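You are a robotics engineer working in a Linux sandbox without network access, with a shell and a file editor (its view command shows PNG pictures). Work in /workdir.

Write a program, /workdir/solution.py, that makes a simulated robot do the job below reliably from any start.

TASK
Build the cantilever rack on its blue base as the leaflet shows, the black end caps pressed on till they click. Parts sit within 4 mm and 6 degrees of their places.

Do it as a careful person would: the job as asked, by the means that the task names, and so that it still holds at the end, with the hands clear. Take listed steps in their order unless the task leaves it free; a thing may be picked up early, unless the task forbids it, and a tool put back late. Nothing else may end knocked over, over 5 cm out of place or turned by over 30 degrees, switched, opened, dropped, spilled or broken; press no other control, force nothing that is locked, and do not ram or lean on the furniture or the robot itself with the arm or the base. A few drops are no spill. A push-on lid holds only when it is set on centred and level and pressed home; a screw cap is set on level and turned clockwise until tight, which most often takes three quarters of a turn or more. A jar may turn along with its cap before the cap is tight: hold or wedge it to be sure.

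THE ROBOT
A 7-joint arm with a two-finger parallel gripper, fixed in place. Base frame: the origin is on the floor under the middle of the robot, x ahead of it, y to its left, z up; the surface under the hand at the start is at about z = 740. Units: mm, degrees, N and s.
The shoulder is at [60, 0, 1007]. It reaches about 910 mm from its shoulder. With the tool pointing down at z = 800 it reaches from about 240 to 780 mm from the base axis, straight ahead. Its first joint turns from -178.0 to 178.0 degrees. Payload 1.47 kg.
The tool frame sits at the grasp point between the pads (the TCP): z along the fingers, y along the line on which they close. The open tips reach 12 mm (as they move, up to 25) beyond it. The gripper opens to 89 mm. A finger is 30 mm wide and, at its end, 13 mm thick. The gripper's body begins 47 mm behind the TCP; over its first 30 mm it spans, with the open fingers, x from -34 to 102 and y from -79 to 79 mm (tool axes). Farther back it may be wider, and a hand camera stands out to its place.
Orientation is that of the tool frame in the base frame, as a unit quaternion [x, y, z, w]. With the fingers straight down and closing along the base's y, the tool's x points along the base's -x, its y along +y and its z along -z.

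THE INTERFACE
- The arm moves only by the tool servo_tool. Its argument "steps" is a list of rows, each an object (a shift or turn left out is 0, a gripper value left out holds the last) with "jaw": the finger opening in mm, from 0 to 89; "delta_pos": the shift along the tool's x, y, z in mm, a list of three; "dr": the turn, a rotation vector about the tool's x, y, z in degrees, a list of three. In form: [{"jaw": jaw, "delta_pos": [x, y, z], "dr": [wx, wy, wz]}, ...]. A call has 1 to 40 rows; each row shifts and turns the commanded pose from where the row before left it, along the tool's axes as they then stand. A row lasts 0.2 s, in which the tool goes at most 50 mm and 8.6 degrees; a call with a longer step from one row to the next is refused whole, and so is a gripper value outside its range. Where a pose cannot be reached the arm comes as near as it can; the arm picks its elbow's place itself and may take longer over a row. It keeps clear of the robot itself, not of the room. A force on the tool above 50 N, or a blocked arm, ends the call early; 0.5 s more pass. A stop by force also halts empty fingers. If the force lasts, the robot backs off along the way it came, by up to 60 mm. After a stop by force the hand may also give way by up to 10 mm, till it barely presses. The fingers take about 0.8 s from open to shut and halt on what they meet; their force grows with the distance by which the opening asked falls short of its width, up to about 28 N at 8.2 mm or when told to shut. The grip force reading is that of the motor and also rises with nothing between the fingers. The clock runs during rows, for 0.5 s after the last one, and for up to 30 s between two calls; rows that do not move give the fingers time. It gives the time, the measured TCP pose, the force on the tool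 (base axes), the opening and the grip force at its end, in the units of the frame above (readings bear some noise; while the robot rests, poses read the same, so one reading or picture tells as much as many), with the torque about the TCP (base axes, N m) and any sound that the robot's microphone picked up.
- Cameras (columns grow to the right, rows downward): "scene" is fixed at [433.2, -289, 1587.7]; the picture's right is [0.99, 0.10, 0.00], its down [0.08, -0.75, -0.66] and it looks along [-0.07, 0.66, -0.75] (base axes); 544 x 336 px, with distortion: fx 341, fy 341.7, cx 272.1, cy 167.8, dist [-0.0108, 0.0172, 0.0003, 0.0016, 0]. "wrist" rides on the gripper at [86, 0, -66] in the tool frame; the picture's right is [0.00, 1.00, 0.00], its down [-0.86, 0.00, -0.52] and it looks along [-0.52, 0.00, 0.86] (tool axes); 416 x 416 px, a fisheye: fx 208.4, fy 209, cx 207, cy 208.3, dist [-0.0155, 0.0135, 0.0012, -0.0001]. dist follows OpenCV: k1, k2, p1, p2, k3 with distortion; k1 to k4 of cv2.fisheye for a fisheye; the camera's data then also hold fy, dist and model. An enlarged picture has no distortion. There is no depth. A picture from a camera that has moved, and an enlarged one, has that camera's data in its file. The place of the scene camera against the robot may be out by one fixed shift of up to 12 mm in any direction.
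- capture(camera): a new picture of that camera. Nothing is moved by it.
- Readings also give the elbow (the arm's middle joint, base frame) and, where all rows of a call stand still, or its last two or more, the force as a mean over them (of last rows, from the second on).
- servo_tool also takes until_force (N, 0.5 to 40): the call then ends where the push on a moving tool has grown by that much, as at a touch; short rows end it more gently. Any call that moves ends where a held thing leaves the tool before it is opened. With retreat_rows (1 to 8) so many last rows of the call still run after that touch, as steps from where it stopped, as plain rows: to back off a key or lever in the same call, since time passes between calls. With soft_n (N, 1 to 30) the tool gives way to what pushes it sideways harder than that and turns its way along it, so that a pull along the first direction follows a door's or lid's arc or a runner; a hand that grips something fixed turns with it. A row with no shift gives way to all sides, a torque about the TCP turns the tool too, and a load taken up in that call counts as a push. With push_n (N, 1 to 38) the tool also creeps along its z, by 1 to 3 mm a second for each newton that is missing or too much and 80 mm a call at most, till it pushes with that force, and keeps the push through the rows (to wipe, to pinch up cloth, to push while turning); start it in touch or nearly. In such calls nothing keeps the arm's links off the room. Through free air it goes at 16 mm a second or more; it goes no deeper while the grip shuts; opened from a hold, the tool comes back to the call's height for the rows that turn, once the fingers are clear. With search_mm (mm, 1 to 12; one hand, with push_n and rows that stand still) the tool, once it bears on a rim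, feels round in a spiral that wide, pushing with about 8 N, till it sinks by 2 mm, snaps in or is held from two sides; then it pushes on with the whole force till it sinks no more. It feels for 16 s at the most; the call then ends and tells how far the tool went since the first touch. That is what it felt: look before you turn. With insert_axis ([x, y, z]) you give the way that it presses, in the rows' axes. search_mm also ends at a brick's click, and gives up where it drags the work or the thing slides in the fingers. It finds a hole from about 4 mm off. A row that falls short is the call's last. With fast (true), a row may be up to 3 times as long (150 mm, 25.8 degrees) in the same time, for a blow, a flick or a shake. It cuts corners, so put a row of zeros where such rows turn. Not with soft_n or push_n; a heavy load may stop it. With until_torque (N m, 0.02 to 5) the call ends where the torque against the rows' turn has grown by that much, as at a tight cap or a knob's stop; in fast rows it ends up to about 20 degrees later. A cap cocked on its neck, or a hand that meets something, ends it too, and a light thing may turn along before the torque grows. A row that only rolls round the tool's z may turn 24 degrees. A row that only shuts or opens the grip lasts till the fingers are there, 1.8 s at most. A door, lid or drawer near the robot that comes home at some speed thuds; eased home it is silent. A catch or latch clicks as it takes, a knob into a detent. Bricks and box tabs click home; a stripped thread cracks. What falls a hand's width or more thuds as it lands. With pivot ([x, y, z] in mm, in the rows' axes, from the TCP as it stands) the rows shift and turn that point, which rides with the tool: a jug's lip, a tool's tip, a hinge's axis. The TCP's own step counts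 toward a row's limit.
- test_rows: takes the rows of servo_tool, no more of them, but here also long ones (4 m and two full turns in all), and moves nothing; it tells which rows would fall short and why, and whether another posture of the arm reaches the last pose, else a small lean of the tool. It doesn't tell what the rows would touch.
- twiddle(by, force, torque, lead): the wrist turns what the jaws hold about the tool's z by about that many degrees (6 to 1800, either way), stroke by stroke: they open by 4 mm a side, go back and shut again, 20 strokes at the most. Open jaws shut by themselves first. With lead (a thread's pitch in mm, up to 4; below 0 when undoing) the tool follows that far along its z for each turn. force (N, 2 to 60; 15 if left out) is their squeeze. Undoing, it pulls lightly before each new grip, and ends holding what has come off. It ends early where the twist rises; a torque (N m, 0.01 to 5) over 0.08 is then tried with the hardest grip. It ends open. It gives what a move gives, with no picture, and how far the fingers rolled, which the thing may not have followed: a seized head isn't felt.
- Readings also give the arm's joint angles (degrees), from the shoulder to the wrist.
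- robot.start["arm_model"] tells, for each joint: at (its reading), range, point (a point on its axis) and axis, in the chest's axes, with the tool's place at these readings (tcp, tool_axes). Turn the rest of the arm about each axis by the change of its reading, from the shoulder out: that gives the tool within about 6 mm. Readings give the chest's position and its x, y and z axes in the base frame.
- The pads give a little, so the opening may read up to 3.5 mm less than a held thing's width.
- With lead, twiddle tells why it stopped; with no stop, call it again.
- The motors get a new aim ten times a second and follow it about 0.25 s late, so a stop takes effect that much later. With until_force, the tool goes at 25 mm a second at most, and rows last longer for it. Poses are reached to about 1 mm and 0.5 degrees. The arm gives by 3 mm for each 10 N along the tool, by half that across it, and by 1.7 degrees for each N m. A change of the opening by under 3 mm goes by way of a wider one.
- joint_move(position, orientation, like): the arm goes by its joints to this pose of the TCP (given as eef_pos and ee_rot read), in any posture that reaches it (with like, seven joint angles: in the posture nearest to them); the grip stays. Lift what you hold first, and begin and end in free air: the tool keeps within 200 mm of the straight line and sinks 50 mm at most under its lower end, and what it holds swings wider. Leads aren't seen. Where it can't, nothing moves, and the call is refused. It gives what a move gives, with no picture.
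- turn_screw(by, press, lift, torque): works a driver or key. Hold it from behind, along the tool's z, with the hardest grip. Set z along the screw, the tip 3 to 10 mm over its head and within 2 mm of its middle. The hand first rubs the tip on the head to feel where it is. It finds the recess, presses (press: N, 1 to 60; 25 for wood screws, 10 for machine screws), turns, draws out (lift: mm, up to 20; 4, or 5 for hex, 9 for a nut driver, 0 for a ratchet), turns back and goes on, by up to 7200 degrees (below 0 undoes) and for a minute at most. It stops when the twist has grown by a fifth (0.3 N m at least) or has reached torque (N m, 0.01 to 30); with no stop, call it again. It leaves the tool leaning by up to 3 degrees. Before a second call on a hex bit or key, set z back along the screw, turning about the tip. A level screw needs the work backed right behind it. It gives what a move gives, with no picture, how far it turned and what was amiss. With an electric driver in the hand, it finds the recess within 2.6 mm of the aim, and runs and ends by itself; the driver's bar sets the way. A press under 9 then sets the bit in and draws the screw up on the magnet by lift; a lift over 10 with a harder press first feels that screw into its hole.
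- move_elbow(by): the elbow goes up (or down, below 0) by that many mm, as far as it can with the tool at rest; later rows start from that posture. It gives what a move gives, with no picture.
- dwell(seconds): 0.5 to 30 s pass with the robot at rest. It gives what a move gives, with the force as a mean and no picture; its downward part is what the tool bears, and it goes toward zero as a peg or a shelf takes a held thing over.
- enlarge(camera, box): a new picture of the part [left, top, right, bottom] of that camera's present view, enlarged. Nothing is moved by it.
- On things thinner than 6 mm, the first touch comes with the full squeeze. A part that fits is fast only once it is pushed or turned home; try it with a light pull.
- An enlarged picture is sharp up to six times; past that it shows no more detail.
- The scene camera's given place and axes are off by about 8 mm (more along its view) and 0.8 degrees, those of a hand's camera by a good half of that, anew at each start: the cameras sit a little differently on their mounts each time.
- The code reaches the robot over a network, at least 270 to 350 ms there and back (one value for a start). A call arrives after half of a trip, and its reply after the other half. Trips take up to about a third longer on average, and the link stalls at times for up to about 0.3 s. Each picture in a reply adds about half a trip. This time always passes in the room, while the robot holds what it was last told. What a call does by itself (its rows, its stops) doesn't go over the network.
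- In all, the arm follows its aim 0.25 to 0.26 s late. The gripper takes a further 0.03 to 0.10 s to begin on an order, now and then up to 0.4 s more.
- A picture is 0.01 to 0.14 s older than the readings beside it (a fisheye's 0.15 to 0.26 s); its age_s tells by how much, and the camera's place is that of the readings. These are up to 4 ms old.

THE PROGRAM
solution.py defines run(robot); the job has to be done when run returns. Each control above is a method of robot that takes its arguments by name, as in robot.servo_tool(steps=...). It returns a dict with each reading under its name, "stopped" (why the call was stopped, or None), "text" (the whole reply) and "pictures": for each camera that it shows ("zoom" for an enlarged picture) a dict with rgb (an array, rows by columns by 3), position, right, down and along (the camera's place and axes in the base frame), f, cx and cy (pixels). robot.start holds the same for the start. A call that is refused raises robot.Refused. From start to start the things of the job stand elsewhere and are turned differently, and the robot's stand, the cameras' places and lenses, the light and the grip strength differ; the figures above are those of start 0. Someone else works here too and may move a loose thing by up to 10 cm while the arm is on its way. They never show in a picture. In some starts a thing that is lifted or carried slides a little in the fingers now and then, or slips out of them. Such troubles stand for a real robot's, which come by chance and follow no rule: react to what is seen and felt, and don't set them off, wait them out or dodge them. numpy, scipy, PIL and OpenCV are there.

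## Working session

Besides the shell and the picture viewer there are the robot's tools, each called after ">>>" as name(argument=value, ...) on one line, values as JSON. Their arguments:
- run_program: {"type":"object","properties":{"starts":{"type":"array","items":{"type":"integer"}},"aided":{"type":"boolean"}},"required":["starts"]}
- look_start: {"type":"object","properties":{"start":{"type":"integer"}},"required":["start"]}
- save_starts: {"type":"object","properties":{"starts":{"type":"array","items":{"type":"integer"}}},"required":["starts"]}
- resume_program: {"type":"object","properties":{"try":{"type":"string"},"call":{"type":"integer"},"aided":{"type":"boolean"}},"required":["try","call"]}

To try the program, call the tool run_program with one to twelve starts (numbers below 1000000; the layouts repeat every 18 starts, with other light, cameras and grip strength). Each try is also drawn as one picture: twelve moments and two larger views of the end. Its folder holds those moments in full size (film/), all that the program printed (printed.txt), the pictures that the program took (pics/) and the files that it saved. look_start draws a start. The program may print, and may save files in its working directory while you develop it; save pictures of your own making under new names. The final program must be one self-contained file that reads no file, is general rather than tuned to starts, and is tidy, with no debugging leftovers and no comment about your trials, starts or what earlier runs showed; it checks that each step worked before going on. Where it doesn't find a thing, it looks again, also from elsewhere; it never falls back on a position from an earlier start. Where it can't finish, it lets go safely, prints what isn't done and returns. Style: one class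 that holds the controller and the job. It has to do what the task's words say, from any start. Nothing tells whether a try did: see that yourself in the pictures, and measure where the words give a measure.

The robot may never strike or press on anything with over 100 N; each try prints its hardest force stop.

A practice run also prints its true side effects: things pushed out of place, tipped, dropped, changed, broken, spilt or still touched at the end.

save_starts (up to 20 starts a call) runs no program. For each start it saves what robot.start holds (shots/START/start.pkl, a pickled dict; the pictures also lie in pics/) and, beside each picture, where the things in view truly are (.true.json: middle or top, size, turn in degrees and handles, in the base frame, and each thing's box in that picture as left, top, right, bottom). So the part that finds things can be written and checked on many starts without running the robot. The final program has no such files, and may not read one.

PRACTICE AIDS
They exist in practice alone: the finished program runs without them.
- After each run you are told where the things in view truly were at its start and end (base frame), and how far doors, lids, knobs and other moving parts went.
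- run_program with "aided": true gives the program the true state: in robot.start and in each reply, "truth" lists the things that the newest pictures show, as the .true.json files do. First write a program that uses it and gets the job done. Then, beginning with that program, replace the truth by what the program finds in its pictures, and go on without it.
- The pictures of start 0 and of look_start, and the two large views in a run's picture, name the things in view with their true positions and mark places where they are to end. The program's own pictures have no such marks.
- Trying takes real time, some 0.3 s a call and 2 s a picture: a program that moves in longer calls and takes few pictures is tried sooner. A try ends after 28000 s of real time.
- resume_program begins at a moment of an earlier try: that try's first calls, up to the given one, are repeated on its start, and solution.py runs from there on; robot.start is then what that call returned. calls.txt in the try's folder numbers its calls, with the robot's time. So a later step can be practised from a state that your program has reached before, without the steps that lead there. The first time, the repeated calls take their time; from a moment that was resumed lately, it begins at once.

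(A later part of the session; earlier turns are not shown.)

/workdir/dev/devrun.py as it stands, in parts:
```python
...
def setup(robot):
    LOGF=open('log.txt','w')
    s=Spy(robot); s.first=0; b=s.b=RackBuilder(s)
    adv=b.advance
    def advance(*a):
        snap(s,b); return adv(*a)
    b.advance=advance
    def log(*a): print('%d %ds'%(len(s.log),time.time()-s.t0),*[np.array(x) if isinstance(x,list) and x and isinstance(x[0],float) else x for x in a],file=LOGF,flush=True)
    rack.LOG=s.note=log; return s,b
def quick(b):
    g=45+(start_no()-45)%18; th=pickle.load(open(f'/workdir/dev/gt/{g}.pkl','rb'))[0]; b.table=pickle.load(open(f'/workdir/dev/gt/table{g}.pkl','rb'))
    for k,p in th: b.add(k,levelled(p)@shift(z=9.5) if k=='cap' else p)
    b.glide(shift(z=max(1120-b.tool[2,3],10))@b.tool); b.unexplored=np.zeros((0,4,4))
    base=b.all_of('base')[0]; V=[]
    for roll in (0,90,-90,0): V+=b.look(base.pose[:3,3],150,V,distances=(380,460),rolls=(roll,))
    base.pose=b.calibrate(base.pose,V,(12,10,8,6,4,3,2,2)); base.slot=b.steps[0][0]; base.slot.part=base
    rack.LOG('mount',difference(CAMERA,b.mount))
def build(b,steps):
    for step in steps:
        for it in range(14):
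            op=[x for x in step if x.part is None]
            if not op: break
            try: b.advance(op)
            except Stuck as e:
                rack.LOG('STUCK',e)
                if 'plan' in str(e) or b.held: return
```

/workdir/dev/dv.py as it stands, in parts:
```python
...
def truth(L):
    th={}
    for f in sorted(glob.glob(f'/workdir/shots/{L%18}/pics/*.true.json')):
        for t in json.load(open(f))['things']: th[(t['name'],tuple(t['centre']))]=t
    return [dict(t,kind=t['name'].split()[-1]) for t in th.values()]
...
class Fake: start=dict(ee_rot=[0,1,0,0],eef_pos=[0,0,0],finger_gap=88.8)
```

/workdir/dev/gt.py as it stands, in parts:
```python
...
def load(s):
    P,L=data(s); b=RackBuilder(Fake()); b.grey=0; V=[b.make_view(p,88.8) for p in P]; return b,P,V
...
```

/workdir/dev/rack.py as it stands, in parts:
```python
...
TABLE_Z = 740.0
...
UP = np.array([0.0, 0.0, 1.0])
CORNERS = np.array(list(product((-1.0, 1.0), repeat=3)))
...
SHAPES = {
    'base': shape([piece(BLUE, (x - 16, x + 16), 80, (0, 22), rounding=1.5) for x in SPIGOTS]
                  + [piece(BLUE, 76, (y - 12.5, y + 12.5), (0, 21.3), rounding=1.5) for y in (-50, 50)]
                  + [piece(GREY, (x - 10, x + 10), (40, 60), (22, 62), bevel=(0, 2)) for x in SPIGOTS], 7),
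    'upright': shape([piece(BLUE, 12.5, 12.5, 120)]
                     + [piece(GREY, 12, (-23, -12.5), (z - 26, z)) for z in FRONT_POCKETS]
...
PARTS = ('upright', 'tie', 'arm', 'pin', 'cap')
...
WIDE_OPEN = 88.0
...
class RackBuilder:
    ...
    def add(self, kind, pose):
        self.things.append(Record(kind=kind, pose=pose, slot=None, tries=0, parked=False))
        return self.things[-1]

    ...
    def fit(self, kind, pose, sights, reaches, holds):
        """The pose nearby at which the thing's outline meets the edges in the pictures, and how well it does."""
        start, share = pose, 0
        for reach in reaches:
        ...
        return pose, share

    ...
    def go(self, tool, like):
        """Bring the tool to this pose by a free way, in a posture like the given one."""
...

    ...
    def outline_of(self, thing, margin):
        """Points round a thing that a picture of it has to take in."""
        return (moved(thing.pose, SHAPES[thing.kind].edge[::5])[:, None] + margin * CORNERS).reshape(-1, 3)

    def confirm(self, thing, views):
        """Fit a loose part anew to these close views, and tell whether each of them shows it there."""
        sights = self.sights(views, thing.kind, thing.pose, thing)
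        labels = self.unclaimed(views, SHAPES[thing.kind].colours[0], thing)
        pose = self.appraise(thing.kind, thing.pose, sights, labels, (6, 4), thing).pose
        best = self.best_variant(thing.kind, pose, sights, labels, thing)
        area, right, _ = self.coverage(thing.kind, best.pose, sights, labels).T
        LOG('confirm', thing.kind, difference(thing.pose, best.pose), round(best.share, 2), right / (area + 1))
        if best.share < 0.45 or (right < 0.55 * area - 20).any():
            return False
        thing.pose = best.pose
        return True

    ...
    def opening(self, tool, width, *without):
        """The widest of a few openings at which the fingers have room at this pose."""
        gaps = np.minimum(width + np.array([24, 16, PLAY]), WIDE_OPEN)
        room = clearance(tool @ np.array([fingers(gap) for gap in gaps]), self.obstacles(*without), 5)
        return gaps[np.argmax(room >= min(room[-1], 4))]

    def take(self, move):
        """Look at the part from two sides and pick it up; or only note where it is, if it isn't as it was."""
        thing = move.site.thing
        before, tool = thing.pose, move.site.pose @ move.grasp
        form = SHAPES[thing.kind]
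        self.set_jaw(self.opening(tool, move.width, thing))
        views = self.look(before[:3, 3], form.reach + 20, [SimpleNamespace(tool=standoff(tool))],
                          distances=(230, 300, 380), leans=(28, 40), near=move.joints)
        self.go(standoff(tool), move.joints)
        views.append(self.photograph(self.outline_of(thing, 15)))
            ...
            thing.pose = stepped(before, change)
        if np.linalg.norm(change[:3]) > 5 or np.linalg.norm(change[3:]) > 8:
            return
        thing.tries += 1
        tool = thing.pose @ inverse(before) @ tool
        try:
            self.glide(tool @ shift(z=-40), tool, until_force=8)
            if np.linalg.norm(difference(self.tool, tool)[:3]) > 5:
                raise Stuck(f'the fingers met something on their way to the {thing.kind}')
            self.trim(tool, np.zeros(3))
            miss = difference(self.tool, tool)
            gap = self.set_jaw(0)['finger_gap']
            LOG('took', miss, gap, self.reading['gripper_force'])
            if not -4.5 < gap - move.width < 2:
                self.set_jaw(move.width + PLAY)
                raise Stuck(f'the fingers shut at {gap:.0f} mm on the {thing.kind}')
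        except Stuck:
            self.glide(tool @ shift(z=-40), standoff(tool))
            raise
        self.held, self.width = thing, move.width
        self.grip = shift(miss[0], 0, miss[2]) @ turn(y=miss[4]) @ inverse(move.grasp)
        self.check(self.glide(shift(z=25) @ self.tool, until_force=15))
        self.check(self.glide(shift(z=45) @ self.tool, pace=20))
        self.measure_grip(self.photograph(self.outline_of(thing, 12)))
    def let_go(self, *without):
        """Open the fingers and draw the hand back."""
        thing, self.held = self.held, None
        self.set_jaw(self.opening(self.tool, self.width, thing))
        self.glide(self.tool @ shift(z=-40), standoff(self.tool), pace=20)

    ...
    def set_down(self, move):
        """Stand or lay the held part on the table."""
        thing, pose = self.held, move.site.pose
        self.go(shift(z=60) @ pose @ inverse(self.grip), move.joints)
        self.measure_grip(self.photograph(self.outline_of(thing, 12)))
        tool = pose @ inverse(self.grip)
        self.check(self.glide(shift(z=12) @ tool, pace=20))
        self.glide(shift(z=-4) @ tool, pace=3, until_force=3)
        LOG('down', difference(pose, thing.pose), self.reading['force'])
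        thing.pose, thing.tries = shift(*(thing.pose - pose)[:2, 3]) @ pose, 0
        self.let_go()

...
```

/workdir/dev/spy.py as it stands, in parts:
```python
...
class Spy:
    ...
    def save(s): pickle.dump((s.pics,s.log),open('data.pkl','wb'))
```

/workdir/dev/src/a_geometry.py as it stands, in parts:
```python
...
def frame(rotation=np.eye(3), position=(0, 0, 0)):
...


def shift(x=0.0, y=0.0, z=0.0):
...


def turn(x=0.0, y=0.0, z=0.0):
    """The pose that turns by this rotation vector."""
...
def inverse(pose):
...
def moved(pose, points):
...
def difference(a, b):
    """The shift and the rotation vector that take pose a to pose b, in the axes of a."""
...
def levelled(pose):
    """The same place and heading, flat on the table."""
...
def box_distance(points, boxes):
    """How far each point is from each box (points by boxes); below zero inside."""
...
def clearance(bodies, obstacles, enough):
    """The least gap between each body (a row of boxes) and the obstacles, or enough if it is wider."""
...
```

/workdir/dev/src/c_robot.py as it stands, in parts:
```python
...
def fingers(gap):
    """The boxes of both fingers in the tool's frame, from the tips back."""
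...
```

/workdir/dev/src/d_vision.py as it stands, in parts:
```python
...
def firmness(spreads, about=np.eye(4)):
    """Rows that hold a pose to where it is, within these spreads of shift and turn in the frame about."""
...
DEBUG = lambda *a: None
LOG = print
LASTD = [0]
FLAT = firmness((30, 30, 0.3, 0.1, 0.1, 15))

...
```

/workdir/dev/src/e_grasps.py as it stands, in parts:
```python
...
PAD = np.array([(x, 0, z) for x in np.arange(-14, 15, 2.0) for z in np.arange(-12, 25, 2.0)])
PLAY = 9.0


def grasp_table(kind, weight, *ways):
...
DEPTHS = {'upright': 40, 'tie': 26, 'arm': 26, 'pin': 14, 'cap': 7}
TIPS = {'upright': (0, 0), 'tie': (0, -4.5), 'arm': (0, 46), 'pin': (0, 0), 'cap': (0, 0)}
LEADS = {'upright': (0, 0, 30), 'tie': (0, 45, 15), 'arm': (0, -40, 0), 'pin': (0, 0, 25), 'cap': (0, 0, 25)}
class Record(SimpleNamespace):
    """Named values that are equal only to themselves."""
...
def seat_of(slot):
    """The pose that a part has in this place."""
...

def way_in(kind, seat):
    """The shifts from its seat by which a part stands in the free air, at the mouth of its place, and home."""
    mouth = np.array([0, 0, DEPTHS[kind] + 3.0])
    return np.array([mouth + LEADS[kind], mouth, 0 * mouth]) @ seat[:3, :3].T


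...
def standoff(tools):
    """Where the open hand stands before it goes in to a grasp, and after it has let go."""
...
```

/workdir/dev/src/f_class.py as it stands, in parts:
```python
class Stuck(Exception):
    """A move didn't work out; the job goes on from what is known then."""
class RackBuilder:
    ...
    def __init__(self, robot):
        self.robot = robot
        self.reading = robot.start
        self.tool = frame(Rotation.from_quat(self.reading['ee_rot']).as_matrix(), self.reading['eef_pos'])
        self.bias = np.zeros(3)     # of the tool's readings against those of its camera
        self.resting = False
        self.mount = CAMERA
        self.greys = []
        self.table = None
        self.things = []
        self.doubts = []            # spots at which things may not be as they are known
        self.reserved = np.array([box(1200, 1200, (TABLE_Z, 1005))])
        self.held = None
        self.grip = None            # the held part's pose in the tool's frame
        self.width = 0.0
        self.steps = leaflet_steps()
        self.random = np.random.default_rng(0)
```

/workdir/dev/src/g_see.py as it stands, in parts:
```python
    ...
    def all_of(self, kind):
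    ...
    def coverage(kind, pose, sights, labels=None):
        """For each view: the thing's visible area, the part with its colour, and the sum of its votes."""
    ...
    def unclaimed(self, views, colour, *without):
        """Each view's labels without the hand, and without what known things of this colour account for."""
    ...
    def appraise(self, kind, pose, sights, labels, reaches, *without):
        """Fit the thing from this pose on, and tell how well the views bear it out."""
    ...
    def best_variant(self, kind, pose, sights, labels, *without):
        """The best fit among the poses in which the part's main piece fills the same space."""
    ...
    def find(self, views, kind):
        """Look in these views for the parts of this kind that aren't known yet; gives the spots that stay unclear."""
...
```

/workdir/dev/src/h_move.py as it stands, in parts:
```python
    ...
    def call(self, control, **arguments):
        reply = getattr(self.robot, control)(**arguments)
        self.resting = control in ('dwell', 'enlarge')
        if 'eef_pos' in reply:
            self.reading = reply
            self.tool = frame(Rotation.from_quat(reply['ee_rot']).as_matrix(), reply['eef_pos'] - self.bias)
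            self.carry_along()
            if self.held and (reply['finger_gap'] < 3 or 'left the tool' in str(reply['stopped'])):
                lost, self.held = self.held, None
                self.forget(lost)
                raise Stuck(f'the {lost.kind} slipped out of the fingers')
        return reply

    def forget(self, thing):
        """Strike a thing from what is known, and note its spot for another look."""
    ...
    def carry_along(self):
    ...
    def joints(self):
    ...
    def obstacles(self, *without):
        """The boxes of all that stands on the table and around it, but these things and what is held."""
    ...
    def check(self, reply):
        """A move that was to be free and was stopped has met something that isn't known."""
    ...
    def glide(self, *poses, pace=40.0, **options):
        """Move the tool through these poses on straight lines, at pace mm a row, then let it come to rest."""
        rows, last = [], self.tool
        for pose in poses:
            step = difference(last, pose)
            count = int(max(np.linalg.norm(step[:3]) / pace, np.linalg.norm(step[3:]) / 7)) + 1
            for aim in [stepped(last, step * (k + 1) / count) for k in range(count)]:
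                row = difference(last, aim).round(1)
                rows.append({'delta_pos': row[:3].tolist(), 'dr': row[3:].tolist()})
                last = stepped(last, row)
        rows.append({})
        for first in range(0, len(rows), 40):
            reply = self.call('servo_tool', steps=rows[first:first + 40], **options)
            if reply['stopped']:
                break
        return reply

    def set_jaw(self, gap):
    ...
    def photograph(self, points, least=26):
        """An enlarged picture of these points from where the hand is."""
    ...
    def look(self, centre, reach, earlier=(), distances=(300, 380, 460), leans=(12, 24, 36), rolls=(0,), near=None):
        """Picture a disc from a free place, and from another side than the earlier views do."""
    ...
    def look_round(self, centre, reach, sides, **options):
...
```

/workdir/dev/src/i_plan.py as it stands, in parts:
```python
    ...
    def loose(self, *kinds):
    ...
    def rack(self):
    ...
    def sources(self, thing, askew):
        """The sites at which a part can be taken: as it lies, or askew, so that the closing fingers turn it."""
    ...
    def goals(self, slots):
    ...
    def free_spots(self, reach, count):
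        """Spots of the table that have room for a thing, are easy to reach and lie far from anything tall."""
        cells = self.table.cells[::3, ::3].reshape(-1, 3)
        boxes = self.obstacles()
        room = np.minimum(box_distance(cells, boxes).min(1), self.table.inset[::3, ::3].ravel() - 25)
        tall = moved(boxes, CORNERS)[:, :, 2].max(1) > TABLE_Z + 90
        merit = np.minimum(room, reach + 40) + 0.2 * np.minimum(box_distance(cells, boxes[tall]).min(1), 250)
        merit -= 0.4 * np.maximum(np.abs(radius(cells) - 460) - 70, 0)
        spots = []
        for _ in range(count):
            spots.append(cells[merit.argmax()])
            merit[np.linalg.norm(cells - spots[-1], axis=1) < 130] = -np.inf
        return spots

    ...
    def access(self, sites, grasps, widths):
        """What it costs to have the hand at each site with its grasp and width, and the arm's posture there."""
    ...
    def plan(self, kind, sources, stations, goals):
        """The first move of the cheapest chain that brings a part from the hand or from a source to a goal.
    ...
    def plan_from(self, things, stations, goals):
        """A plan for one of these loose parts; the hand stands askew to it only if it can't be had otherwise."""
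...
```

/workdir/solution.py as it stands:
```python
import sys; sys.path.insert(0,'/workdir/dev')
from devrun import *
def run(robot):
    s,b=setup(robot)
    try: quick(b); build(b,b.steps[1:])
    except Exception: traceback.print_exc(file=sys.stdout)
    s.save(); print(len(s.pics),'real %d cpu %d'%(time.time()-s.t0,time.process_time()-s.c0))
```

```bash
cd /workdir/dev; cat > src/j_act.py <<'E'

    # ------------------------------------------------------------ measuring

    def outline_of(self, thing, margin):
        """Points round a thing that a picture of it has to take in."""
        return (moved(thing.pose, SHAPES[thing.kind].edge[::5])[:, None] + margin * CORNERS).reshape(-1, 3)

    def confirm(self, thing, views):
        """Fit a loose part anew to these close views, and tell whether each of them shows it there."""
        kind = thing.kind
        sights = self.sights(views, kind, thing.pose, thing)
        labels = self.unclaimed(views, SHAPES[kind].colours[0], thing)
        pose = self.appraise(kind, thing.pose, sights, labels, (6, 4), thing).pose
        best = self.best_variant(kind, pose, sights, labels, thing)
        pose = best.pose
        if kind in ('upright', 'pin', 'cap') and abs(pose[2, 2]) > 0.995:
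            pose = frame(position=pose[:3, 3]) @ turn(*np.degrees(np.cross(pose[:3, 2], UP * np.sign(pose[2, 2])))) @ frame(pose[:3, :3])
            pose = self.fit(kind, pose, sights, (2, 1.5), firmness((3, 3, 3, 0.01, 0.01, 5)))[0]
        if kind == 'pin':
            pose = pose @ turn(z=-difference(thing.pose, pose)[5])
        area, right, _ = self.coverage(kind, pose, sights, labels).T
        LOG('confirm', kind, difference(thing.pose, pose), round(best.share, 2), right / (area + 1), TRUTH(kind, pose))
        strict = 0.6 if any(np.linalg.norm(spot - pose[:3, 3]) < 8 for spot in self.rejected) else 1
        if best.share < 0.45 * strict or (right < 0.55 * strict * area - 20).any():
            self.rejected.append(thing.pose[:3, 3])
            return False
        thing.pose = pose
        return True

    def refine_near(self, spot, views, *without):
        """Correct the poses of what lies close to a spot, where these views show it well."""
        for thing in self.things:
            boxes = thing.pose @ SHAPES[thing.kind].boxes
            if thing not in without and not thing.slot and thing.kind != 'leaflet' and box_distance(spot[None], boxes).min() < 55:
                sights = self.sights(views, thing.kind, thing.pose, thing)
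                holds = FLAT if thing.kind not in PARTS else firmness((1, 1, 1, 1, 1, 1))
                pose, share = self.fit(thing.kind, thing.pose, sights, (4, 3, 2), holds)
                if share > 0.6 and len(sights) > 1:
                    thing.pose = pose

    def measure_grip(self, view):
        """Fit how the part sits between the pads, which let it slide and turn in their plane only; tell if it did."""
        kind, pad = self.held.kind, shift(z=12)
        sights = self.sights([view], kind, self.held.pose, self.held)

        def settle(grip, reaches, play):
            holds = firmness((play, 0.3, play, 0.3, 0.8 * play, 0.3), inverse(grip) @ pad)
            pose, share = self.fit(kind, view.tool @ grip, sights, reaches, holds)
            area, right, gain = self.coverage(kind, pose, sights).sum(0)
            return share * gain / (area + 1), inverse(view.tool) @ pose

        def slide(grip):
            return difference(pad, grip @ inverse(self.firm_grip) @ pad)

        merit, grip = settle(self.firm_grip, (3, 2, 1.5), 0.5)
        LOG('grip', kind, slide(grip), round(merit, 2), TRUTH(kind, view.tool @ grip, view.tool))
        slid = False
        if merit < 0.62 or np.abs(slide(grip)).max() > 1.5:
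            guesses = [pad @ shift(x, 0, z) @ turn(y=angle) @ inverse(pad) @ self.firm_grip
                       for x, z, angle in product((-10, -5, 0, 5, 10), (-8, -4, 0, 4, 8, 14), SLIP_TURNS)]
            gains = [self.coverage(kind, view.tool @ guess, sights)[:, 2].sum() for guess in guesses]
            fits = [settle(guess, (6, 4, 3, 2, 1.5), 3) for guess in [grip] + [guesses[k] for k in np.argsort(gains)[-6:]]]
            best, other = max(fits, key=lambda fit: fit[0] - 0.004 * np.linalg.norm(slide(fit[1])))
            slid = best > max(merit + 0.08, 0.35)
            LOG('regrip', kind, slid, slide(other), round(best, 2), TRUTH(kind, view.tool @ other, view.tool))
            if slid:
                grip = self.firm_grip = other
        self.grip = grip if slid or merit > 0.35 else self.firm_grip
        self.carry_along()
        return slid

    def move_in_rack(self, thing, pose):
        """Give a part of the rack a new pose, and move along all that it bears."""
        slots = [slot for step in self.steps[1:] for slot in step if slot.part and slot.part is not thing]
        offsets = [inverse(seat_of(slot)) @ slot.part.pose for slot in slots]
        thing.pose = pose
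        for slot, offset in zip(slots, offsets):
            slot.part.pose = seat_of(slot) @ offset

    def measure_bearers(self, slot, views):
        """Correct the poses of the parts that bear a place, and tell whether they are seen about where they were."""
        seen = False
        for thing in [bearer.part for bearer, _ in slot.seats]:
            sights = self.sights(views, thing.kind, thing.pose, thing)
            pose, share = self.fit(thing.kind, thing.pose, sights, (4, 3, 2, 1.5), rack_play(thing.kind))
            LOG('bearer', thing.kind, difference(thing.pose, pose), round(share, 2), TRUTH(thing.kind, pose))
            if share > 0.4:
                self.move_in_rack(thing, pose)
                seen = True
        return seen

    # ------------------------------------------------------------ handling

    def opening(self, tool, width, *without):
        """The widest of a few openings at which the fingers have room at this pose."""
        gaps = np.minimum(width + np.array([24, 16, PLAY]), WIDE_OPEN)
        room = clearance(tool @ np.array([fingers(gap) for gap in gaps]), self.obstacles(*without), 5)
        return gaps[np.argmax(room >= min(room[-1], 4))]

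    def trim(self, tool, point):
        """Bring the hand to this pose more closely than one move does, above all this point of its frame."""
        for left in (3, 2, 1, 0):
            error = (tool - self.tool)[:3] @ np.r_[point, 1]
            twist = difference(self.tool, tool)[3:]
            if (np.linalg.norm(error) < 1.2 - 0.15 * left and np.abs(twist).max() < 0.7 - 0.12 * left) or not left:
                break
            self.glide(shift(*0.75 * error) @ self.tool @ shift(*point) @ turn(*0.75 * twist) @ shift(*-point))
        LOG('trim', 3 - left, error, twist)

    def take(self, move):
        """Look at the part from two sides and pick it up; or only note where it is, if it isn't as it was."""
        site, thing = move.site, move.site.thing
        before, tool = thing.pose, site.pose @ move.grasp
        thing.tries += 0.25
        self.set_jaw(self.opening(tool, move.width + site.askew, thing))
        views = self.look(before[:3, 3], SHAPES[thing.kind].reach + 20, [Record(tool=standoff(tool))],
                          distances=(230, 300, 380), leans=(28, 40), near=move.joints)
        if self.is_gone(thing, views, 1):
            return self.forget(thing)
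        try:
            self.go(standoff(tool), move.joints)
        except Stuck:
            thing.failed.append(tool)
            raise
        views.append(self.photograph(self.outline_of(thing, 15)))
        if not self.confirm(thing, views):
            return self.forget(thing)
        change = difference(before, thing.pose)
        site.pose = thing.pose @ inverse(before) @ site.pose
        tool = site.pose @ move.grasp
        self.refine_near(tool[:3, 3], views, thing)
        cramped = np.isinf(self.access([site], move.grasp[None], np.array([move.width]))[0][0])
        if np.linalg.norm(change[:3]) > 5 or np.linalg.norm(change[3:]) > 8 or (cramped and thing.tries % 1 < 0.5):
            return None
        return self.grasp(thing, tool, move)

    def grasp(self, thing, tool, move):
        """Go in to a part, shut the fingers on it and lift it."""
        thing.tries += 1
        thing.failed.append(tool)
        try:
            self.glide(tool @ shift(z=-40), tool, until_force=8)
            if np.linalg.norm(difference(self.tool, tool)[:3]) > 5:
                raise Stuck(f'the fingers met something on their way to the {thing.kind}')
            self.trim(tool, np.zeros(3))
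            miss = difference(self.tool, tool)
            gap = self.set_jaw(0)['finger_gap']
            LOG('took', miss, gap, self.reading['gripper_force'])
            if not -3.5 < gap - move.width < 2 + move.site.askew:
                raise Stuck(f'the fingers shut at {gap:.0f} mm on the {thing.kind}')
            self.held, self.width = thing, move.width
            self.grip = self.firm_grip = shift(miss[0], 0, miss[2]) @ turn(y=miss[4]) @ inverse(move.grasp)
            if self.glide(shift(z=30) @ self.tool, until_force=16)['stopped']:
                self.glide(tool, until_force=8)
                raise Stuck(f'the {thing.kind} is caught')
        except Stuck:
            self.let_go(move.width + move.site.askew, thing)
            raise
        thing.tries, thing.failed = 0, []
        self.check(self.glide(shift(z=30) @ self.tool, pace=20))
        self.measure_grip(self.photograph(self.outline_of(thing, 12)))

    def let_go(self, width, thing):
        """Open the fingers and draw the hand back."""
        self.held = None
        self.set_jaw(self.opening(self.tool, width, thing))
        self.glide(self.tool @ shift(z=-40), standoff(self.tool), pace=20)

    def set_down(self, move):
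        """Stand or lay the held part on the table."""
        thing, pose = self.held, move.site.pose
        self.go(shift(z=60) @ pose @ inverse(self.grip), move.joints)
        if self.measure_grip(self.photograph(self.outline_of(thing, 12))):
            return
        tool = pose @ inverse(self.grip)
        self.check(self.glide(shift(z=14) @ tool, pace=20))
        self.glide(shift(z=-4) @ tool, pace=3, until_force=3)
        LOG('down', difference(pose, thing.pose), self.reading['force'])
        thing.pose, thing.tries, thing.parked = shift(*(thing.pose - pose)[:2, 3]) @ pose, 0, True
        self.errands = [errand for errand in self.errands if errand is not thing]
        self.let_go(self.width, thing)

    def put_away(self):
        """Set the held part down in a way in which it rests well, or else as it is held."""
        kind = self.held.kind
        as_held = self.stations(kind, [(frame(self.held.pose[:3, :3]), 0)])
        move = (self.plan(kind, [], [], self.stations(kind))
                or self.plan(kind, [], [], [self.site(shift(z=z) @ site.pose, z) for site in as_held for z in (0, 6, 14)]))
        if not move:
            raise Stuck(f'there is no room to set the {kind} down')
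        self.set_down(move)

    def fit_in(self, move):
        """Feed the held part into its place, or draw it back if it doesn't go home."""
        thing, slot = self.held, move.site.slot
        kind, same = thing.kind, inverse(seat_of(slot)) @ move.site.pose
        slot.misses += 1
        self.go(shift(*move.site.way[0]) @ move.site.pose @ inverse(self.grip), move.joints)
        view = self.photograph(np.vstack([self.outline_of(thing, 10), moved(move.site.pose, SHAPES[kind].corners)]))
        if self.measure_grip(view):
            slot.misses -= 1
            return
        if not self.measure_bearers(slot, [view]) and slot.misses % 2:
            self.inspect()
            return
        seat = seat_of(slot) @ same
        tools = [shift(*offset) @ seat @ inverse(self.grip) for offset in way_in(kind, seat)]
        self.check(self.glide(*tools[:2], pace=12))
        self.trim(tools[1], moved(self.grip @ inverse(same), np.array([TIPS[kind]]))[0])
        if not self.feed(seat):
            thing.tries += 1
            self.glide(tools[1], pace=6, until_force=20)
            self.glide(*tools[1::-1], pace=12)
            raise Stuck(f'the {kind} did not go home')
        thing.slot, slot.part, thing.pose = slot, thing, seat @ inverse(same)
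        self.let_go(self.width, thing)
        if not self.is_seated(thing, [self.photograph(self.outline_of(thing, 20))], 1):
            self.inspect()

    def feed(self, seat):
        """Push the held part from the mouth of its place to its seat, feeling for the way if it catches."""
        kind, down = self.held.kind, -seat[:3, 2]

        def short():
            return moved(inverse(seat) @ self.held.pose - np.eye(4), SHAPES[kind].corners)[:, 2].max()

        self.glide(shift(*down * (DEPTHS[kind] + 7)) @ self.tool, pace=4, until_force=8)
        LOG('in', difference(seat, self.held.pose), self.reading['force'], str(self.reading['stopped'])[:18])
        if short() > 2.5:
            self.call('servo_tool', steps=[{}] * 3, push_n=15, search_mm=4 if short() > DEPTHS[kind] - 6 else 2,
                      insert_axis=(down @ self.tool[:3, :3]).tolist())
            LOG('search', difference(seat, self.held.pose), self.reading['force'], self.reading['stopped'][:70])
        if kind == 'cap':
            for push in (15, 25, 36):
                self.call('servo_tool', steps=[{}] * 8, push_n=push)
                LOG('press', push, difference(seat, self.held.pose), self.reading['force'], self.reading['text'][-150:].replace('\n', ' '))
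        return short() < 3.5
E
cat > src/k_job.py <<'E'

    # ------------------------------------------------------------ keeping track

    def is_gone(self, thing, views, least):
        """Whether so many of these views show the spot of a thing well, and most of those show it bare."""
        area, right, _ = self.coverage(thing.kind, thing.pose, self.sights(views, thing.kind, thing.pose, thing)).T
        well = area > 0.1 * SHAPES[thing.kind].area.sum()
        return well.sum() >= least and (right < 0.3 * area)[well].mean() > 0.5

    def is_seated(self, thing, views, least):
        """Whether so many of these views show a part of the rack at its seat; its pose is corrected by them."""
        kind, seat = thing.kind, seat_of(thing.slot)
        sights = self.sights(views, kind, thing.pose, thing)
        pose, share = self.fit(kind, thing.pose, sights, (4, 3, 2), rack_play(kind))
        area, right, _ = self.coverage(kind, pose, sights).T
        off = difference(seat, pose)
        LOG('seated', kind, off, round(share, 2), right / (area + 1), TRUTH(kind, pose))
        return share > 0.4 and (right > 0.7 * area + 20).sum() >= least and np.linalg.norm(off[:3]) < 3.5

    def missing(self):
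        return [kind for kind in PARTS if len(self.all_of(kind)) < SHAPES[kind].count]

    def update(self, views):
        """Strike off what these views show to be gone, and find in them what is missing."""
        self.things = [thing for thing in self.things
                       if thing.slot or thing is self.held or thing.kind == 'leaflet' or not self.is_gone(thing, views, 2)]
        return [spot for kind in self.missing() for spot in self.find(views, kind)]

    def search(self, spot):
        """Look round a spot where things may have changed."""
        self.update(self.look_round(np.r_[spot[:2], TABLE_Z + 15], 210, 3))
        LOG('search', spot, self.missing())

    def inspect(self):
        views = self.look_round(self.all_of('base')[0].pose[:3, 3] + 130 * UP, 190, 3, distances=(420, 500), leans=(36, 48))
        for thing in self.rack()[:]:
            if thing.kind != 'base':
                self.is_seated(thing, views, 1)
        return True

    # ------------------------------------------------------------ the job

    def open_slots(self):
        """The places of the leaflet's first unfinished step that are still empty."""
        return next(filter(None, ([slot for slot in step if not slot.part] for step in self.steps)), [])

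    def finished_rack(self, kind='cap'):
        """The boxes of the parts that are still to come, up to the last one of this kind."""
        slots = [slot for step in self.steps for slot in step]
        last = max(k for k, slot in enumerate(slots) if slot.kind == kind)
        return np.concatenate([np.zeros((0, 4, 4))]
                              + [seat_of(slot) @ SHAPES[slot.kind].boxes for slot in slots[:last + 1] if not slot.part])

    def is_cut_off(self, thing):
        """Whether a part would be hard to take once the rack has grown as far as it will have by then."""
        things, reserved = self.things, self.reserved
        stations = self.stations(thing.kind)
        self.things = [other for other in things if other is thing or other not in self.loose()]
        self.reserved = self.finished_rack(thing.kind)
        move = self.plan(thing.kind, self.sources(thing, False), [], stations)
        self.things, self.reserved = things, reserved
        return not move or move.cost > 16

    def make_room(self, things, boxes):
        """Have the loose part that lies nearest to these boxes set aside next; else nudge one of these things."""
        others = [other for other in self.loose() if not other.parked and other not in self.errands]
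        gaps = [clearance((other.pose @ SHAPES[other.kind].boxes)[None], boxes, 200)[0] - 60 * (other.kind == 'upright')
                for other in others]
        for k in np.argsort(gaps):
            if gaps[k] < 45 and self.plan_from([others[k]], [], self.stations(others[k].kind)):
                self.errands.append(others[k])
                return True
        return any(self.nudge(thing) for thing in things)

    def nudge(self, thing):
        return False

    def advance(self):
        """Make the next move of the job, and tell whether there was one."""
        slots = self.open_slots()
        self.errands = [thing for thing in self.errands if thing in self.things]
        kind = slots[0].kind if slots else None
        if self.held:
            wanted = self.held.kind == kind and self.held not in self.errands
            move = wanted and self.plan(kind, [], self.stations(kind), self.goals(slots))
            SHOW(move)
            if not move:
                self.put_away()
            elif move.site.slot:
                self.fit_in(move)
            else:
                self.set_down(move)
        elif self.doubts:
            self.search(self.doubts.pop())
        elif not slots:
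            return not self.inspect()
        elif self.errands:
            thing = self.errands[-1]
            move = self.plan_from([thing], [], self.stations(thing.kind))
            SHOW(move)
            if move:
                self.take(move)
            elif not self.make_room([thing], thing.pose @ SHAPES[thing.kind].boxes):
                self.errands.pop()
        elif not self.loose(kind):
            return False
        else:
            things = self.loose(kind)
            move = self.plan_from(things, self.stations(kind), self.goals(slots))
            SHOW(move)
            if move:
                self.take(move)
            elif self.plan_from(things, [], self.stations(kind)):
                return self.make_room([], np.concatenate([seat_of(slot) @ SHAPES[kind].boxes for slot in slots]))
            else:
                return self.make_room(things, np.concatenate([thing.pose @ SHAPES[kind].boxes for thing in things]))
        return True

    def build(self):
        self.errands = [thing for thing in self.loose() if self.is_cut_off(thing)]
        LOG('errands', [(t.kind, t.pose[:3, 3].round()) for t in self.errands])
        troubles = 0
        for _ in range(250):
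            try:
                if troubles > 12 or not self.advance():
                    break
            except Stuck as trouble:
                LOG('STUCK', trouble)
                troubles += 1
        LOG('END', [slot.kind for slot in self.open_slots()])
E
python3 - <<'E'
def sub(f,a,b,n=1):
    s=open(f).read(); assert s.count(a)>=1,(f,a); open(f,'w').write(s.replace(a,b) if n==0 else s.replace(a,b,n))
sub('src/e_grasps.py',"TIPS = {'upright': (0, 0), 'tie': (0, -4.5), 'arm': (0, 46), 'pin': (0, 0), 'cap': (0, 0)}","TIPS = {'upright': (0, 0, -120), 'tie': (0, -4.5, -20.5), 'arm': (0, 46, -23), 'pin': (0, 0, -19), 'cap': (0, 0, -9.5)}")
sub('src/e_grasps.py',"def way_in(","""def rack_play(kind):
    \"\"\"How firmly a part of the rack is held to its known pose: it can rock a little about its foot.\"\"\"
    if kind == 'base':
        return firmness((2, 2, 0.2, 0.05, 0.05, 1))
    return firmness((0.4, 0.4, 0.4, 0.4, 0.4, 0.4), shift(*TIPS[kind]))


def way_in(""")
sub('src/e_grasps.py',"PLAY = 9.0\n","PLAY = 9.0\nSLIP_TURNS = (-80, -55, -35, -20, -10, -4, 0, 4, 10, 20, 35, 55, 80)\n")
sub('src/d_vision.py','LOG = print\n','LOG = print\nTRUTH = SHOW = lambda *a: ""\n')
sub('src/f_class.py',"        self.width = 0.0\n","        self.firm_grip = None       # that pose as it was when the part was taken or last slid\n        self.width = 0.0\n        self.errands = []           # parts to be set aside\n        self.rejected = []\n")
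sub('src/i_plan.py',"""        boxes = self.obstacles()
        room = np.minimum(box""","""        boxes = np.concatenate([self.obstacles(), self.finished_rack()])
        room = np.minimum(box""")
E
cat > t_plan.py <<'E'
from gt import *
import os
class Sim(RackBuilder):
    def take(s,m):
        s.held=m.site.thing; s.grip=inverse(m.grasp); s.width=m.width; s.held.pose=m.site.pose
        s.out.append('%s%s%s[%.0f] %s'%('*' if s.held in s.errands else '',s.held.kind[:3],' ASKEW' if m.site.askew else '',m.cost,desc(m)))
    def set_down(s,m):
        t=s.held; s.held=None; t.pose=m.site.pose; t.parked=True; s.errands=[e for e in s.errands if e is not t]; s.out[-1]+=' %s |'%desc(m); s.n+=1
    def fit_in(s,m):
        t=s.held; s.held=None; t.slot=m.site.slot; t.slot.part=t; t.pose=seat_of(t.slot); s.out[-1]+=' '+desc(m)
    def inspect(s): return True
    def shove(s,thing,move):
        s.out.append('NUDGE %s %s'%(thing.kind,(move.pose-thing.pose)[:2,3].round())); thing.pose=move.pose; thing.tries+=1
def tabled(s,cls=Sim):
    b=cls(Fake()); th,b.mount,_=pickle.load(open(f'/workdir/dev/gt/{s}.pkl','rb'))
    b.table=pickle.load(open(f'/workdir/dev/gt/table{s}.pkl','rb')); b.reserved=np.zeros((0,4,4))
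    for k,p in th:
        if k=='cap': p=levelled(p)@shift(z=9.5)
        b.add(k,p)
    B=b.all_of('base')[0]; B.slot=b.steps[0][0]; B.slot.part=B; b.out=[]; b.n=0
    return b
def desc(m):
    T=m.site.pose@m.grasp
    return '%d°'%np.degrees(np.arccos(-T[2,2]))
def sim(s):
    b=tabled(s); t0=time.time(); rack.LOG=lambda *a:0; b.build(); left=b.open_slots()
    print('L%d %.0fs regrasps %d '%(s%18,time.time()-t0,b.n),'; '.join(o for o in b.out if VERB or 'NUDGE' in o or 'ASKEW' in o or o[0]=='*' or float(o.split('[')[1].split(']')[0])>LIM),
          'FAIL %s %s'%(left[0].kind,[t.pose[:3,3].astype(int).tolist() for t in b.loose(left[0].kind)]) if left else '',flush=True)
VERB=os.environ.get('V'); LIM=float(os.environ.get('LIM',22))
if __name__=='__main__':
    from multiprocessing import Pool
    with Pool(int(os.environ.get('J',2))) as p: p.map(sim,list(map(int,sys.argv[1:])),1)
E
python3 - <<'E'
s=open('/workdir/dev/devrun.py').read()
a=s.index('def build(')
s=s[:a]
s=s.replace("b.unexplored","b.reserved").replace("    rack.LOG=s.note=log; return s,b",'''    def truth(kind,pose,tool=None):
        c=[x for x in s.truth or [] if x['name'].endswith(kind)]
        if not c: return ''
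        p=pose[:3,3]+(31*UP if kind=='base' else 0); t=min(c,key=lambda x:np.linalg.norm(x['centre']-p))
        if np.linalg.norm(t['centre']-p)>60: return 'T?'
        e=(p-t['centre'])@(np.eye(3) if tool is None else tool[:3,:3])
        return 'T%s tilt %.0f/%.0f'%(e.round(1),np.degrees(np.arccos(np.clip(pose[2,2],-1,1))),t['tilt'])+('' if tool is None else ' G%s'%((t['centre']-tool[:3,3])@tool[:3,:3]).round(0))
    def show(m):
        if m: log('plan',m.site.slot and m.site.slot.kind or m.site.thing and m.site.thing.kind or 'down',round(m.cost,1),m.site.pose[:3,3].round(),m.grasp[:3,3].round(),m.grasp[:3,2],m.joints.round(),'ASKEW'*bool(m.site.askew))
    rack.TRUTH=truth; rack.SHOW=show; rack.LOG=s.note=log; return s,b''')
open('/workdir/dev/devrun.py','w').write(s)
open('/workdir/solution.py','w').write('''import sys; sys.path.insert(0,'/workdir/dev')
from devrun import *
def run(robot):
    s,b=setup(robot)
    try: quick(b); b.build()
    except Exception: traceback.print_exc(file=sys.stdout)
    s.save(); print(len(s.pics),'real %d cpu %d'%(time.time()-s.t0,time.process_time()-s.c0))
''')
E
python3 build.py; export OMP_NUM_THREADS=1 OPENBLAS_NUM_THREADS=1; (LIM=28 timeout 570 python3 t_plan.py $(seq 45 62) 2>&1 | sort -V | cut -c1-330)
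```

```text
L0 34s regrasps 1   
L1 69s regrasps 5  *upr[3] 45° 44° |; *arm[29] 32° 14° | FAIL cap [[811, 295, 749]]
L2 76s regrasps 8  *upr[4] 14° 75° |; *upr[3] 45° 44° |; *cap[2] 15° 15° |; *arm[15] 0° 0° |; *arm ASKEW[13] 30° 60° | FAIL pin [[491, 114, 754]]
L3 82s regrasps 6  *tie[6] 15° 75° |; *arm[8] 14° 74° |; *arm ASKEW[22] 70° 44° | 
L4 62s regrasps 5  *tie[7] 14° 75° |; *tie[3] 14° 15° | 
L6 59s regrasps 2   FAIL pin [[626, 612, 747]]
L9 96s regrasps 7  upr ASKEW[22] 18° 89° | 
L10 62s regrasps 4  *arm ASKEW[10] 17° 0° |; *arm[9] 0° 0° | 
L11 56s regrasps 3  *tie[33] 4° 89° |; *upr[3] 44° 44° |; *pin[3] 0° 0° | FAIL upright [[660, -376, 764]]
L12 98s regrasps 7  *tie[4] 15° 14° |; *arm ASKEW[20] 17° 15° |; *arm[18] 43° 60° | FAIL cap []
L13 59s regrasps 4  *pin[3] 15° 15° | 
L14 83s regrasps 6  *tie[14] 59° 30° |; *pin[3] 15° 15° |; *arm[1] 5° 0° | 
L15 50s regrasps 3  *tie[2] 1° 0° |; *pin[3] 15° 14° | 
L16 101s regrasps 12  *upr[3] 45° 44° |; *cap[3] 30° 29° |; *tie ASKEW[16] 14° 75° |; *arm[6] 30° 30° |; *arm ASKEW[17] 14° 14° | 
L17 52s regrasps 4   
```

```bash
cd /workdir/dev; export OMP_NUM_THREADS=1 OPENBLAS_NUM_THREADS=1; cp rack.py /tmp/rack_bg.py; (J=1 LIM=28 nice python3 t_plan.py 59 61 62 > /tmp/plan1.txt 2>&1 &) ; sleep 2
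```

```text
(no output)
```

>>> run_program(starts=[108,107,103,105], aided=true)

```text
start 108: the program ran to its end; ended at 463 s after 240 calls; force stops 0; side effects: cant pin is still touched; picture: runs/017_start108/film.png
truly, at the start (base frame, mm): blue rack base middle [262.0, 375.0, 771.0], turned -48.0 degrees; blue upright middle [705.0, 274.0, 860.0], turned -17.0 degrees; blue upright middle [602.0, 323.0, 878.0], turned -112.0 degrees; orange arm middle [-5.0, 618.0, 774.0], turned -61.0 degrees; yellow stop pin middle [468.0, 388.0, 759.0], turned 28.0 degrees; orange arm middle [22.0, 569.0, 774.0], turned -61.0 degrees; yellow stop pin middle [413.0, 37.0, 759.0], turned 177.0 degrees; orange arm middle [-58.0, 664.0, 750.0], turned 149.0 degrees; yellow stop pin middle [350.0, 108.0, 759.0], turned -162.0 degrees; orange arm middle [137.0, 704.0, 773.0], turned -37.0 degrees; yellow stop pin middle [294.0, 203.0, 759.0], turned 148.0 degrees; orange arm middle [147.0, 567.0, 774.0], turned -15.0 degrees; yellow stop pin middle [621.0, 149.0, 759.0], turned -17.0 degrees; orange arm middle [-12.0, 469.0, 746.0], turned 153.0 degrees; yellow stop pin middle [528.0, 181.0, 759.0], turned -156.0 degrees; green back tie middle [433.0, 483.0, 762.0], turned 80.0 degrees
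truly, at the end (base frame, mm): blue rack base middle [262.0, 375.0, 771.0], turned -48.0 degrees; blue upright middle [239.0, 474.0, 882.0], turned -49.0 degrees; blue upright middle [359.0, 340.0, 882.0], turned -49.0 degrees; orange arm middle [-5.0, 618.0, 774.0], turned -61.0 degrees; orange arm middle [313.0, 300.0, 798.0], turned -49.0 degrees; yellow stop pin middle [413.0, 37.0, 759.0], turned 177.0 degrees; orange arm middle [-58.0, 664.0, 750.0], turned 149.0 degrees; yellow stop pin middle [350.0, 108.0, 759.0], turned -162.0 degrees; orange arm middle [193.0, 435.0, 797.0], turned -49.0 degrees; yellow stop pin middle [294.0, 203.0, 759.0], turned 148.0 degrees; orange arm middle [147.0, 567.0, 774.0], turned -15.0 degrees; orange arm middle [-12.0, 469.0, 746.0], turned 153.0 degrees; yellow stop pin middle [162.0, 408.0, 821.0], turned 25.0 degrees; green back tie middle [315.0, 421.0, 817.0], turned -48.0 degrees; green back tie middle [314.0, 420.0, 917.0], turned -48.0 degrees; black end cap middle [329.0, 156.0, 750.0], turned -108.0 degrees
Traceback (most recent call last):
  File "solution.py", line 5, in run
    try: quick(b); b.build()
                   ~~~~~~~^^
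  File "/workdir/dev/rack.py", line 1806, in build
    if troubles > 12 or not self.advance():
                            ~~~~~~~~~~~~^^
  File "/workdir/dev/devrun.py", line 19, in advance
    snap(s,b); return adv(*a)
                      ~~~^^^^
  File "/workdir/dev/rack.py", line 1771, in advance
    self.fit_in(move)
    ~~~~~~~~~~~^^^^^^
  File "/workdir/dev/rack.py", line 1654, in fit_in
    if not self.feed(seat):
           ~~~~~~~~~^^^^^^
  File "/workdir/dev/rack.py", line 1676, in feed
    LOG('search', difference(seat, self.held.pose), self.reading['force'], self.reading['stopped'][:70])
                                                                           ~~~~~~~~~~~~~~~~~~~~~~~^^^^^
TypeError: 'NoneType' object is not subscriptable
48 real 635 cpu 47

start 107: the program ran to its end; ended at 506 s after 263 calls; force stops 0; side effects: cant pin is still touched; picture: runs/017_start107/film.png
truly, at the start (base frame, mm): blue rack base middle [447.0, 177.0, 771.0], turned -93.0 degrees; blue upright middle [364.0, -36.0, 773.0], turned -86.0 degrees; blue upright middle [578.0, 32.0, 860.0], turned 42.0 degrees; orange arm middle [513.0, 480.0, 765.0], turned -131.0 degrees; yellow stop pin middle [438.0, 35.0, 759.0], turned 117.0 degrees; orange arm middle [327.0, 416.0, 757.0], turned -1.0 degrees; yellow stop pin middle [512.0, -287.0, 759.0], turned -56.0 degrees; orange arm middle [323.0, 321.0, 750.0], turned 129.0 degrees; yellow stop pin middle [684.0, -117.0, 759.0], turned 45.0 degrees; orange arm middle [404.0, 571.0, 750.0], turned -114.0 degrees; yellow stop pin middle [503.0, -171.0, 759.0], turned -141.0 degrees; orange arm middle [662.0, 409.0, 750.0], turned 172.0 degrees; yellow stop pin middle [342.0,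 -78.0, 759.0], turned -171.0 degrees; orange arm middle [486.0, 344.0, 772.0], turned 176.0 degrees; yellow stop pin middle [329.0, -154.0, 759.0], turned -56.0 degrees; green back tie middle [725.0, 131.0, 747.0], turned 56.0 degrees
truly, at the end (base frame, mm): blue rack base middle [447.0, 177.0, 771.0], turned -93.0 degrees; blue upright middle [492.0, 85.0, 882.0], turned -93.0 degrees; blue upright middle [499.0, 265.0, 882.0], turned -93.0 degrees; orange arm middle [431.0, 88.0, 798.0], turned -93.0 degrees; orange arm middle [327.0, 416.0, 757.0], turned -1.0 degrees; orange arm middle [323.0, 321.0, 750.0], turned 129.0 degrees; yellow stop pin middle [399.0, 259.0, 837.0], turned -137.0 degrees; orange arm middle [439.0, 269.0, 797.0], turned -93.0 degrees; orange arm middle [662.0, 409.0, 750.0], turned 172.0 degrees; yellow stop pin middle [342.0, -78.0, 759.0], turned -171.0 degrees; orange arm middle [486.0, 344.0, 772.0], turned 176.0 degrees; yellow stop pin middle [329.0, -154.0, 759.0], turned -56.0 degrees; green back tie middle [516.0, 174.0, 917.0], turned -92.0 degrees; green back tie middle [517.0, 175.0, 817.0], turned -93.0 degrees; black end cap middle [387.0, -152.0, 750.0], turned 36.0 degrees; ribbed board middle [471.0, 416.0, 758.0], turned -91.0 degrees
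Traceback (most recent call last):
  File "solution.py", line 5, in run
    try: quick(b); b.build()
                   ~~~~~~~^^
  File "/workdir/dev/rack.py", line 1806, in build
    if troubles > 12 or not self.advance():
                            ~~~~~~~~~~~~^^
  File "/workdir/dev/devrun.py", line 19, in advance
    snap(s,b); return adv(*a)
                      ~~~^^^^
  File "/workdir/dev/rack.py", line 1771, in advance
    self.fit_in(move)
    ~~~~~~~~~~~^^^^^^
  File "/workdir/dev/rack.py", line 1654, in fit_in
    if not self.feed(seat):
           ~~~~~~~~~^^^^^^
  File "/workdir/dev/rack.py", line 1676, in feed
    LOG('search', difference(seat, self.held.pose), self.reading['force'], self.reading['stopped'][:70])
                                                                           ~~~~~~~~~~~~~~~~~~~~~~~^^^^^
TypeError: 'NoneType' object is not subscriptable
49 real 670 cpu 52

start 103: the program ran to its end; ended at 777 s after 361 calls; force stops 0; side effects: cant tie is still touched; picture: runs/017_start103/film.png
truly, at the start (base frame, mm): blue rack base middle [277.0, 412.0, 771.0], turned -1.0 degrees; blue upright middle [557.0, 466.0, 860.0], turned 159.0 degrees; blue upright middle [665.0, 439.0, 860.0], turned -164.0 degrees; orange arm middle [-104.0, 425.0, 755.0], turned 92.0 degrees; yellow stop pin middle [678.0, 288.0, 759.0], turned 169.0 degrees; orange arm middle [-52.0, 311.0, 759.0], turned 107.0 degrees; yellow stop pin middle [447.0, 661.0, 759.0], turned -71.0 degrees; orange arm middle [59.0, 310.0, 755.0], turned 78.0 degrees; yellow stop pin middle [309.0, 294.0, 759.0], turned 41.0 degrees; orange arm middle [12.0, 548.0, 762.0], turned -161.0 degrees; yellow stop pin middle [532.0, 313.0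, 759.0], turned -90.0 degrees; orange arm middle [-129.0, 527.0, 750.0], turned 174.0 degrees; yellow stop pin middle [609.0, 394.0, 759.0], turned -126.0 degrees; orange arm middle [102.0, 533.0, 762.0], turned 140.0 degrees; yellow stop pin middle [366.0, 288.0, 759.0], turned -92.0 degrees; green back tie middle [271.0, 534.0, 762.0], turned -1.0 degrees
truly, at the end (base frame, mm): blue rack base middle [284.0, 415.0, 771.0], turned -6.0 degrees; blue upright middle [200.0, 475.0, 882.0], turned -6.0 degrees; blue upright middle [379.0, 455.0, 882.0], turned -6.0 degrees; orange arm middle [-104.0, 425.0, 755.0], turned 92.0 degrees; yellow stop pin middle [678.0, 288.0, 759.0], turned 169.0 degrees; yellow stop pin middle [486.0, 300.0, 759.0], turned 140.0 degrees; yellow stop pin middle [309.0, 294.0, 759.0], turned 41.0 degrees; orange arm middle [12.0, 549.0, 762.0], turned -161.0 degrees; yellow stop pin middle [532.0, 313.0, 759.0], turned -90.0 degrees; orange arm middle [-129.0, 527.0, 750.0], turned 174.0 degrees; yellow stop pin middle [609.0, 394.0, 759.0], turned -126.0 degrees; orange arm middle [102.0, 533.0, 762.0], turned 140.0 degrees; yellow stop pin middle [366.0, 288.0, 759.0], turned -92.0 degrees; green back tie middle [292.0, 485.0, 816.0], turned -6.0 degrees; green back tie middle [277.0, 490.0, 942.0], turned -6.0 degrees; black end cap middle [581.0, 294.0, 750.0], turned 52.0 degrees
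Traceback (most recent call last):
  File "solution.py", line 5, in run
    try: quick(b); b.build()
                   ~~~~~~~^^
  File "/workdir/dev/rack.py", line 1806, in build
    if troubles > 12 or not self.advance():
                            ~~~~~~~~~~~~^^
  File "/workdir/dev/devrun.py", line 19, in advance
    snap(s,b); return adv(*a)
                      ~~~^^^^
  File "/workdir/dev/rack.py", line 1771, in advance
    self.fit_in(move)
    ~~~~~~~~~~~^^^^^^
  File "/workdir/dev/rack.py", line 1654, in fit_in
    if not self.feed(seat):
           ~~~~~~~~~^^^^^^
  File "/workdir/dev/rack.py", line 1676, in feed
    LOG('search', difference(seat, self.held.pose), self.reading['force'], self.reading['stopped'][:70])
                                                                           ~~~~~~~~~~~~~~~~~~~~~~~^^^^^
TypeError: 'NoneType' object is not subscriptable
64 real 1108 cpu 180

start 105: the program ran to its end; ended at 3493 s after 1855 calls; force stops 0; side effects: cant cap is still touched; cant post is still touched; picture: runs/017_start105/film.png
truly, at the start (base frame, mm): blue rack base middle [350.0, -270.0, 771.0], turned -90.0 degrees; blue upright middle [452.0, -548.0, 878.0], turned 39.0 degrees; blue upright middle [565.0, -638.0, 860.0], turned 96.0 degrees; orange arm middle [488.0, 131.0, 750.0], turned 40.0 degrees; yellow stop pin middle [232.0, -541.0, 759.0], turned 171.0 degrees; orange arm middle [217.0, -273.0, 750.0], turned 0.0 degrees; yellow stop pin middle [502.0, -427.0, 759.0], turned 95.0 degrees; orange arm middle [336.0, 120.0, 750.0], turned 150.0 degrees; yellow stop pin middle [582.0, -499.0, 759.0], turned -22.0 degrees; orange arm middle [454.0, -106.0, 774.0], turned 44.0 degrees;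 yellow stop pin middle [351.0, -671.0, 759.0], turned 16.0 degrees; orange arm middle [559.0, 65.0, 750.0], turned 176.0 degrees; yellow stop pin middle [339.0, -407.0, 759.0], turned -7.0 degrees; orange arm middle [384.0, -101.0, 759.0], turned 50.0 degrees; yellow stop pin middle [229.0, -508.0, 759.0], turned -131.0 degrees; green back tie middle [500.0, -281.0, 762.0], turned -98.0 degrees
truly, at the end (base frame, mm): blue rack base middle [350.0, -270.0, 771.0], turned -90.0 degrees; blue upright middle [399.0, -360.0, 882.0], turned -90.0 degrees; blue upright middle [400.0, -180.0, 882.0], turned -90.0 degrees; orange arm middle [337.0, -360.0, 876.0], turned -90.0 degrees; yellow stop pin middle [299.0, -180.0, 824.0], turned -107.0 degrees; orange arm middle [338.0, -180.0, 798.0], turned -90.0 degrees; yellow stop pin middle [297.0, -360.0, 979.0], turned -170.0 degrees; orange arm middle [338.0, -360.0, 798.0], turned -90.0 degrees; yellow stop pin middle [299.0, -360.0, 823.0], turned -120.0 degrees; orange arm middle [336.0, -359.0, 954.0], turned -90.0 degrees; yellow stop pin middle [299.0, -181.0, 980.0], turned -157.0 degrees; orange arm middle [338.0, -180.0, 876.0], turned -90.0 degrees; yellow stop pin middle [299.0, -181.0, 902.0], turned -100.0 degrees; orange arm middle [338.0, -181.0, 954.0], turned -90.0 degrees; yellow stop pin middle [298.0, -361.0, 901.0], turned 60.0 degrees; green back tie middle [419.0, -270.0, 917.0], turned -90.0 degrees
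Traceback (most recent call last):
  File "solution.py", line 5, in run
    try: quick(b); b.build()
                   ~~~~~~~^^
  File "/workdir/dev/rack.py", line 1806, in build
    if troubles > 12 or not self.advance():
                            ~~~~~~~~~~~~^^
  File "/workdir/dev/devrun.py", line 19, in advance
    snap(s,b); return adv(*a)
                      ~~~^^^^
  File "/workdir/dev/rack.py", line 1771, in advance
    self.fit_in(move)
    ~~~~~~~~~~~^^^^^^
  File "/workdir/dev/rack.py", line 1654, in fit_in
    if not self.feed(seat):
           ~~~~~~~~~^^^^^^
  File "/workdir/dev/rack.py", line 1676, in feed
    LOG('search', difference(seat, self.held.pose), self.reading['force'], self.reading['stopped'][:70])
                                                                           ~~~~~~~~~~~~~~~~~~~~~~~^^^^^
TypeError: 'NoneType' object is not subscriptable
335 real 5162 cpu 407
```

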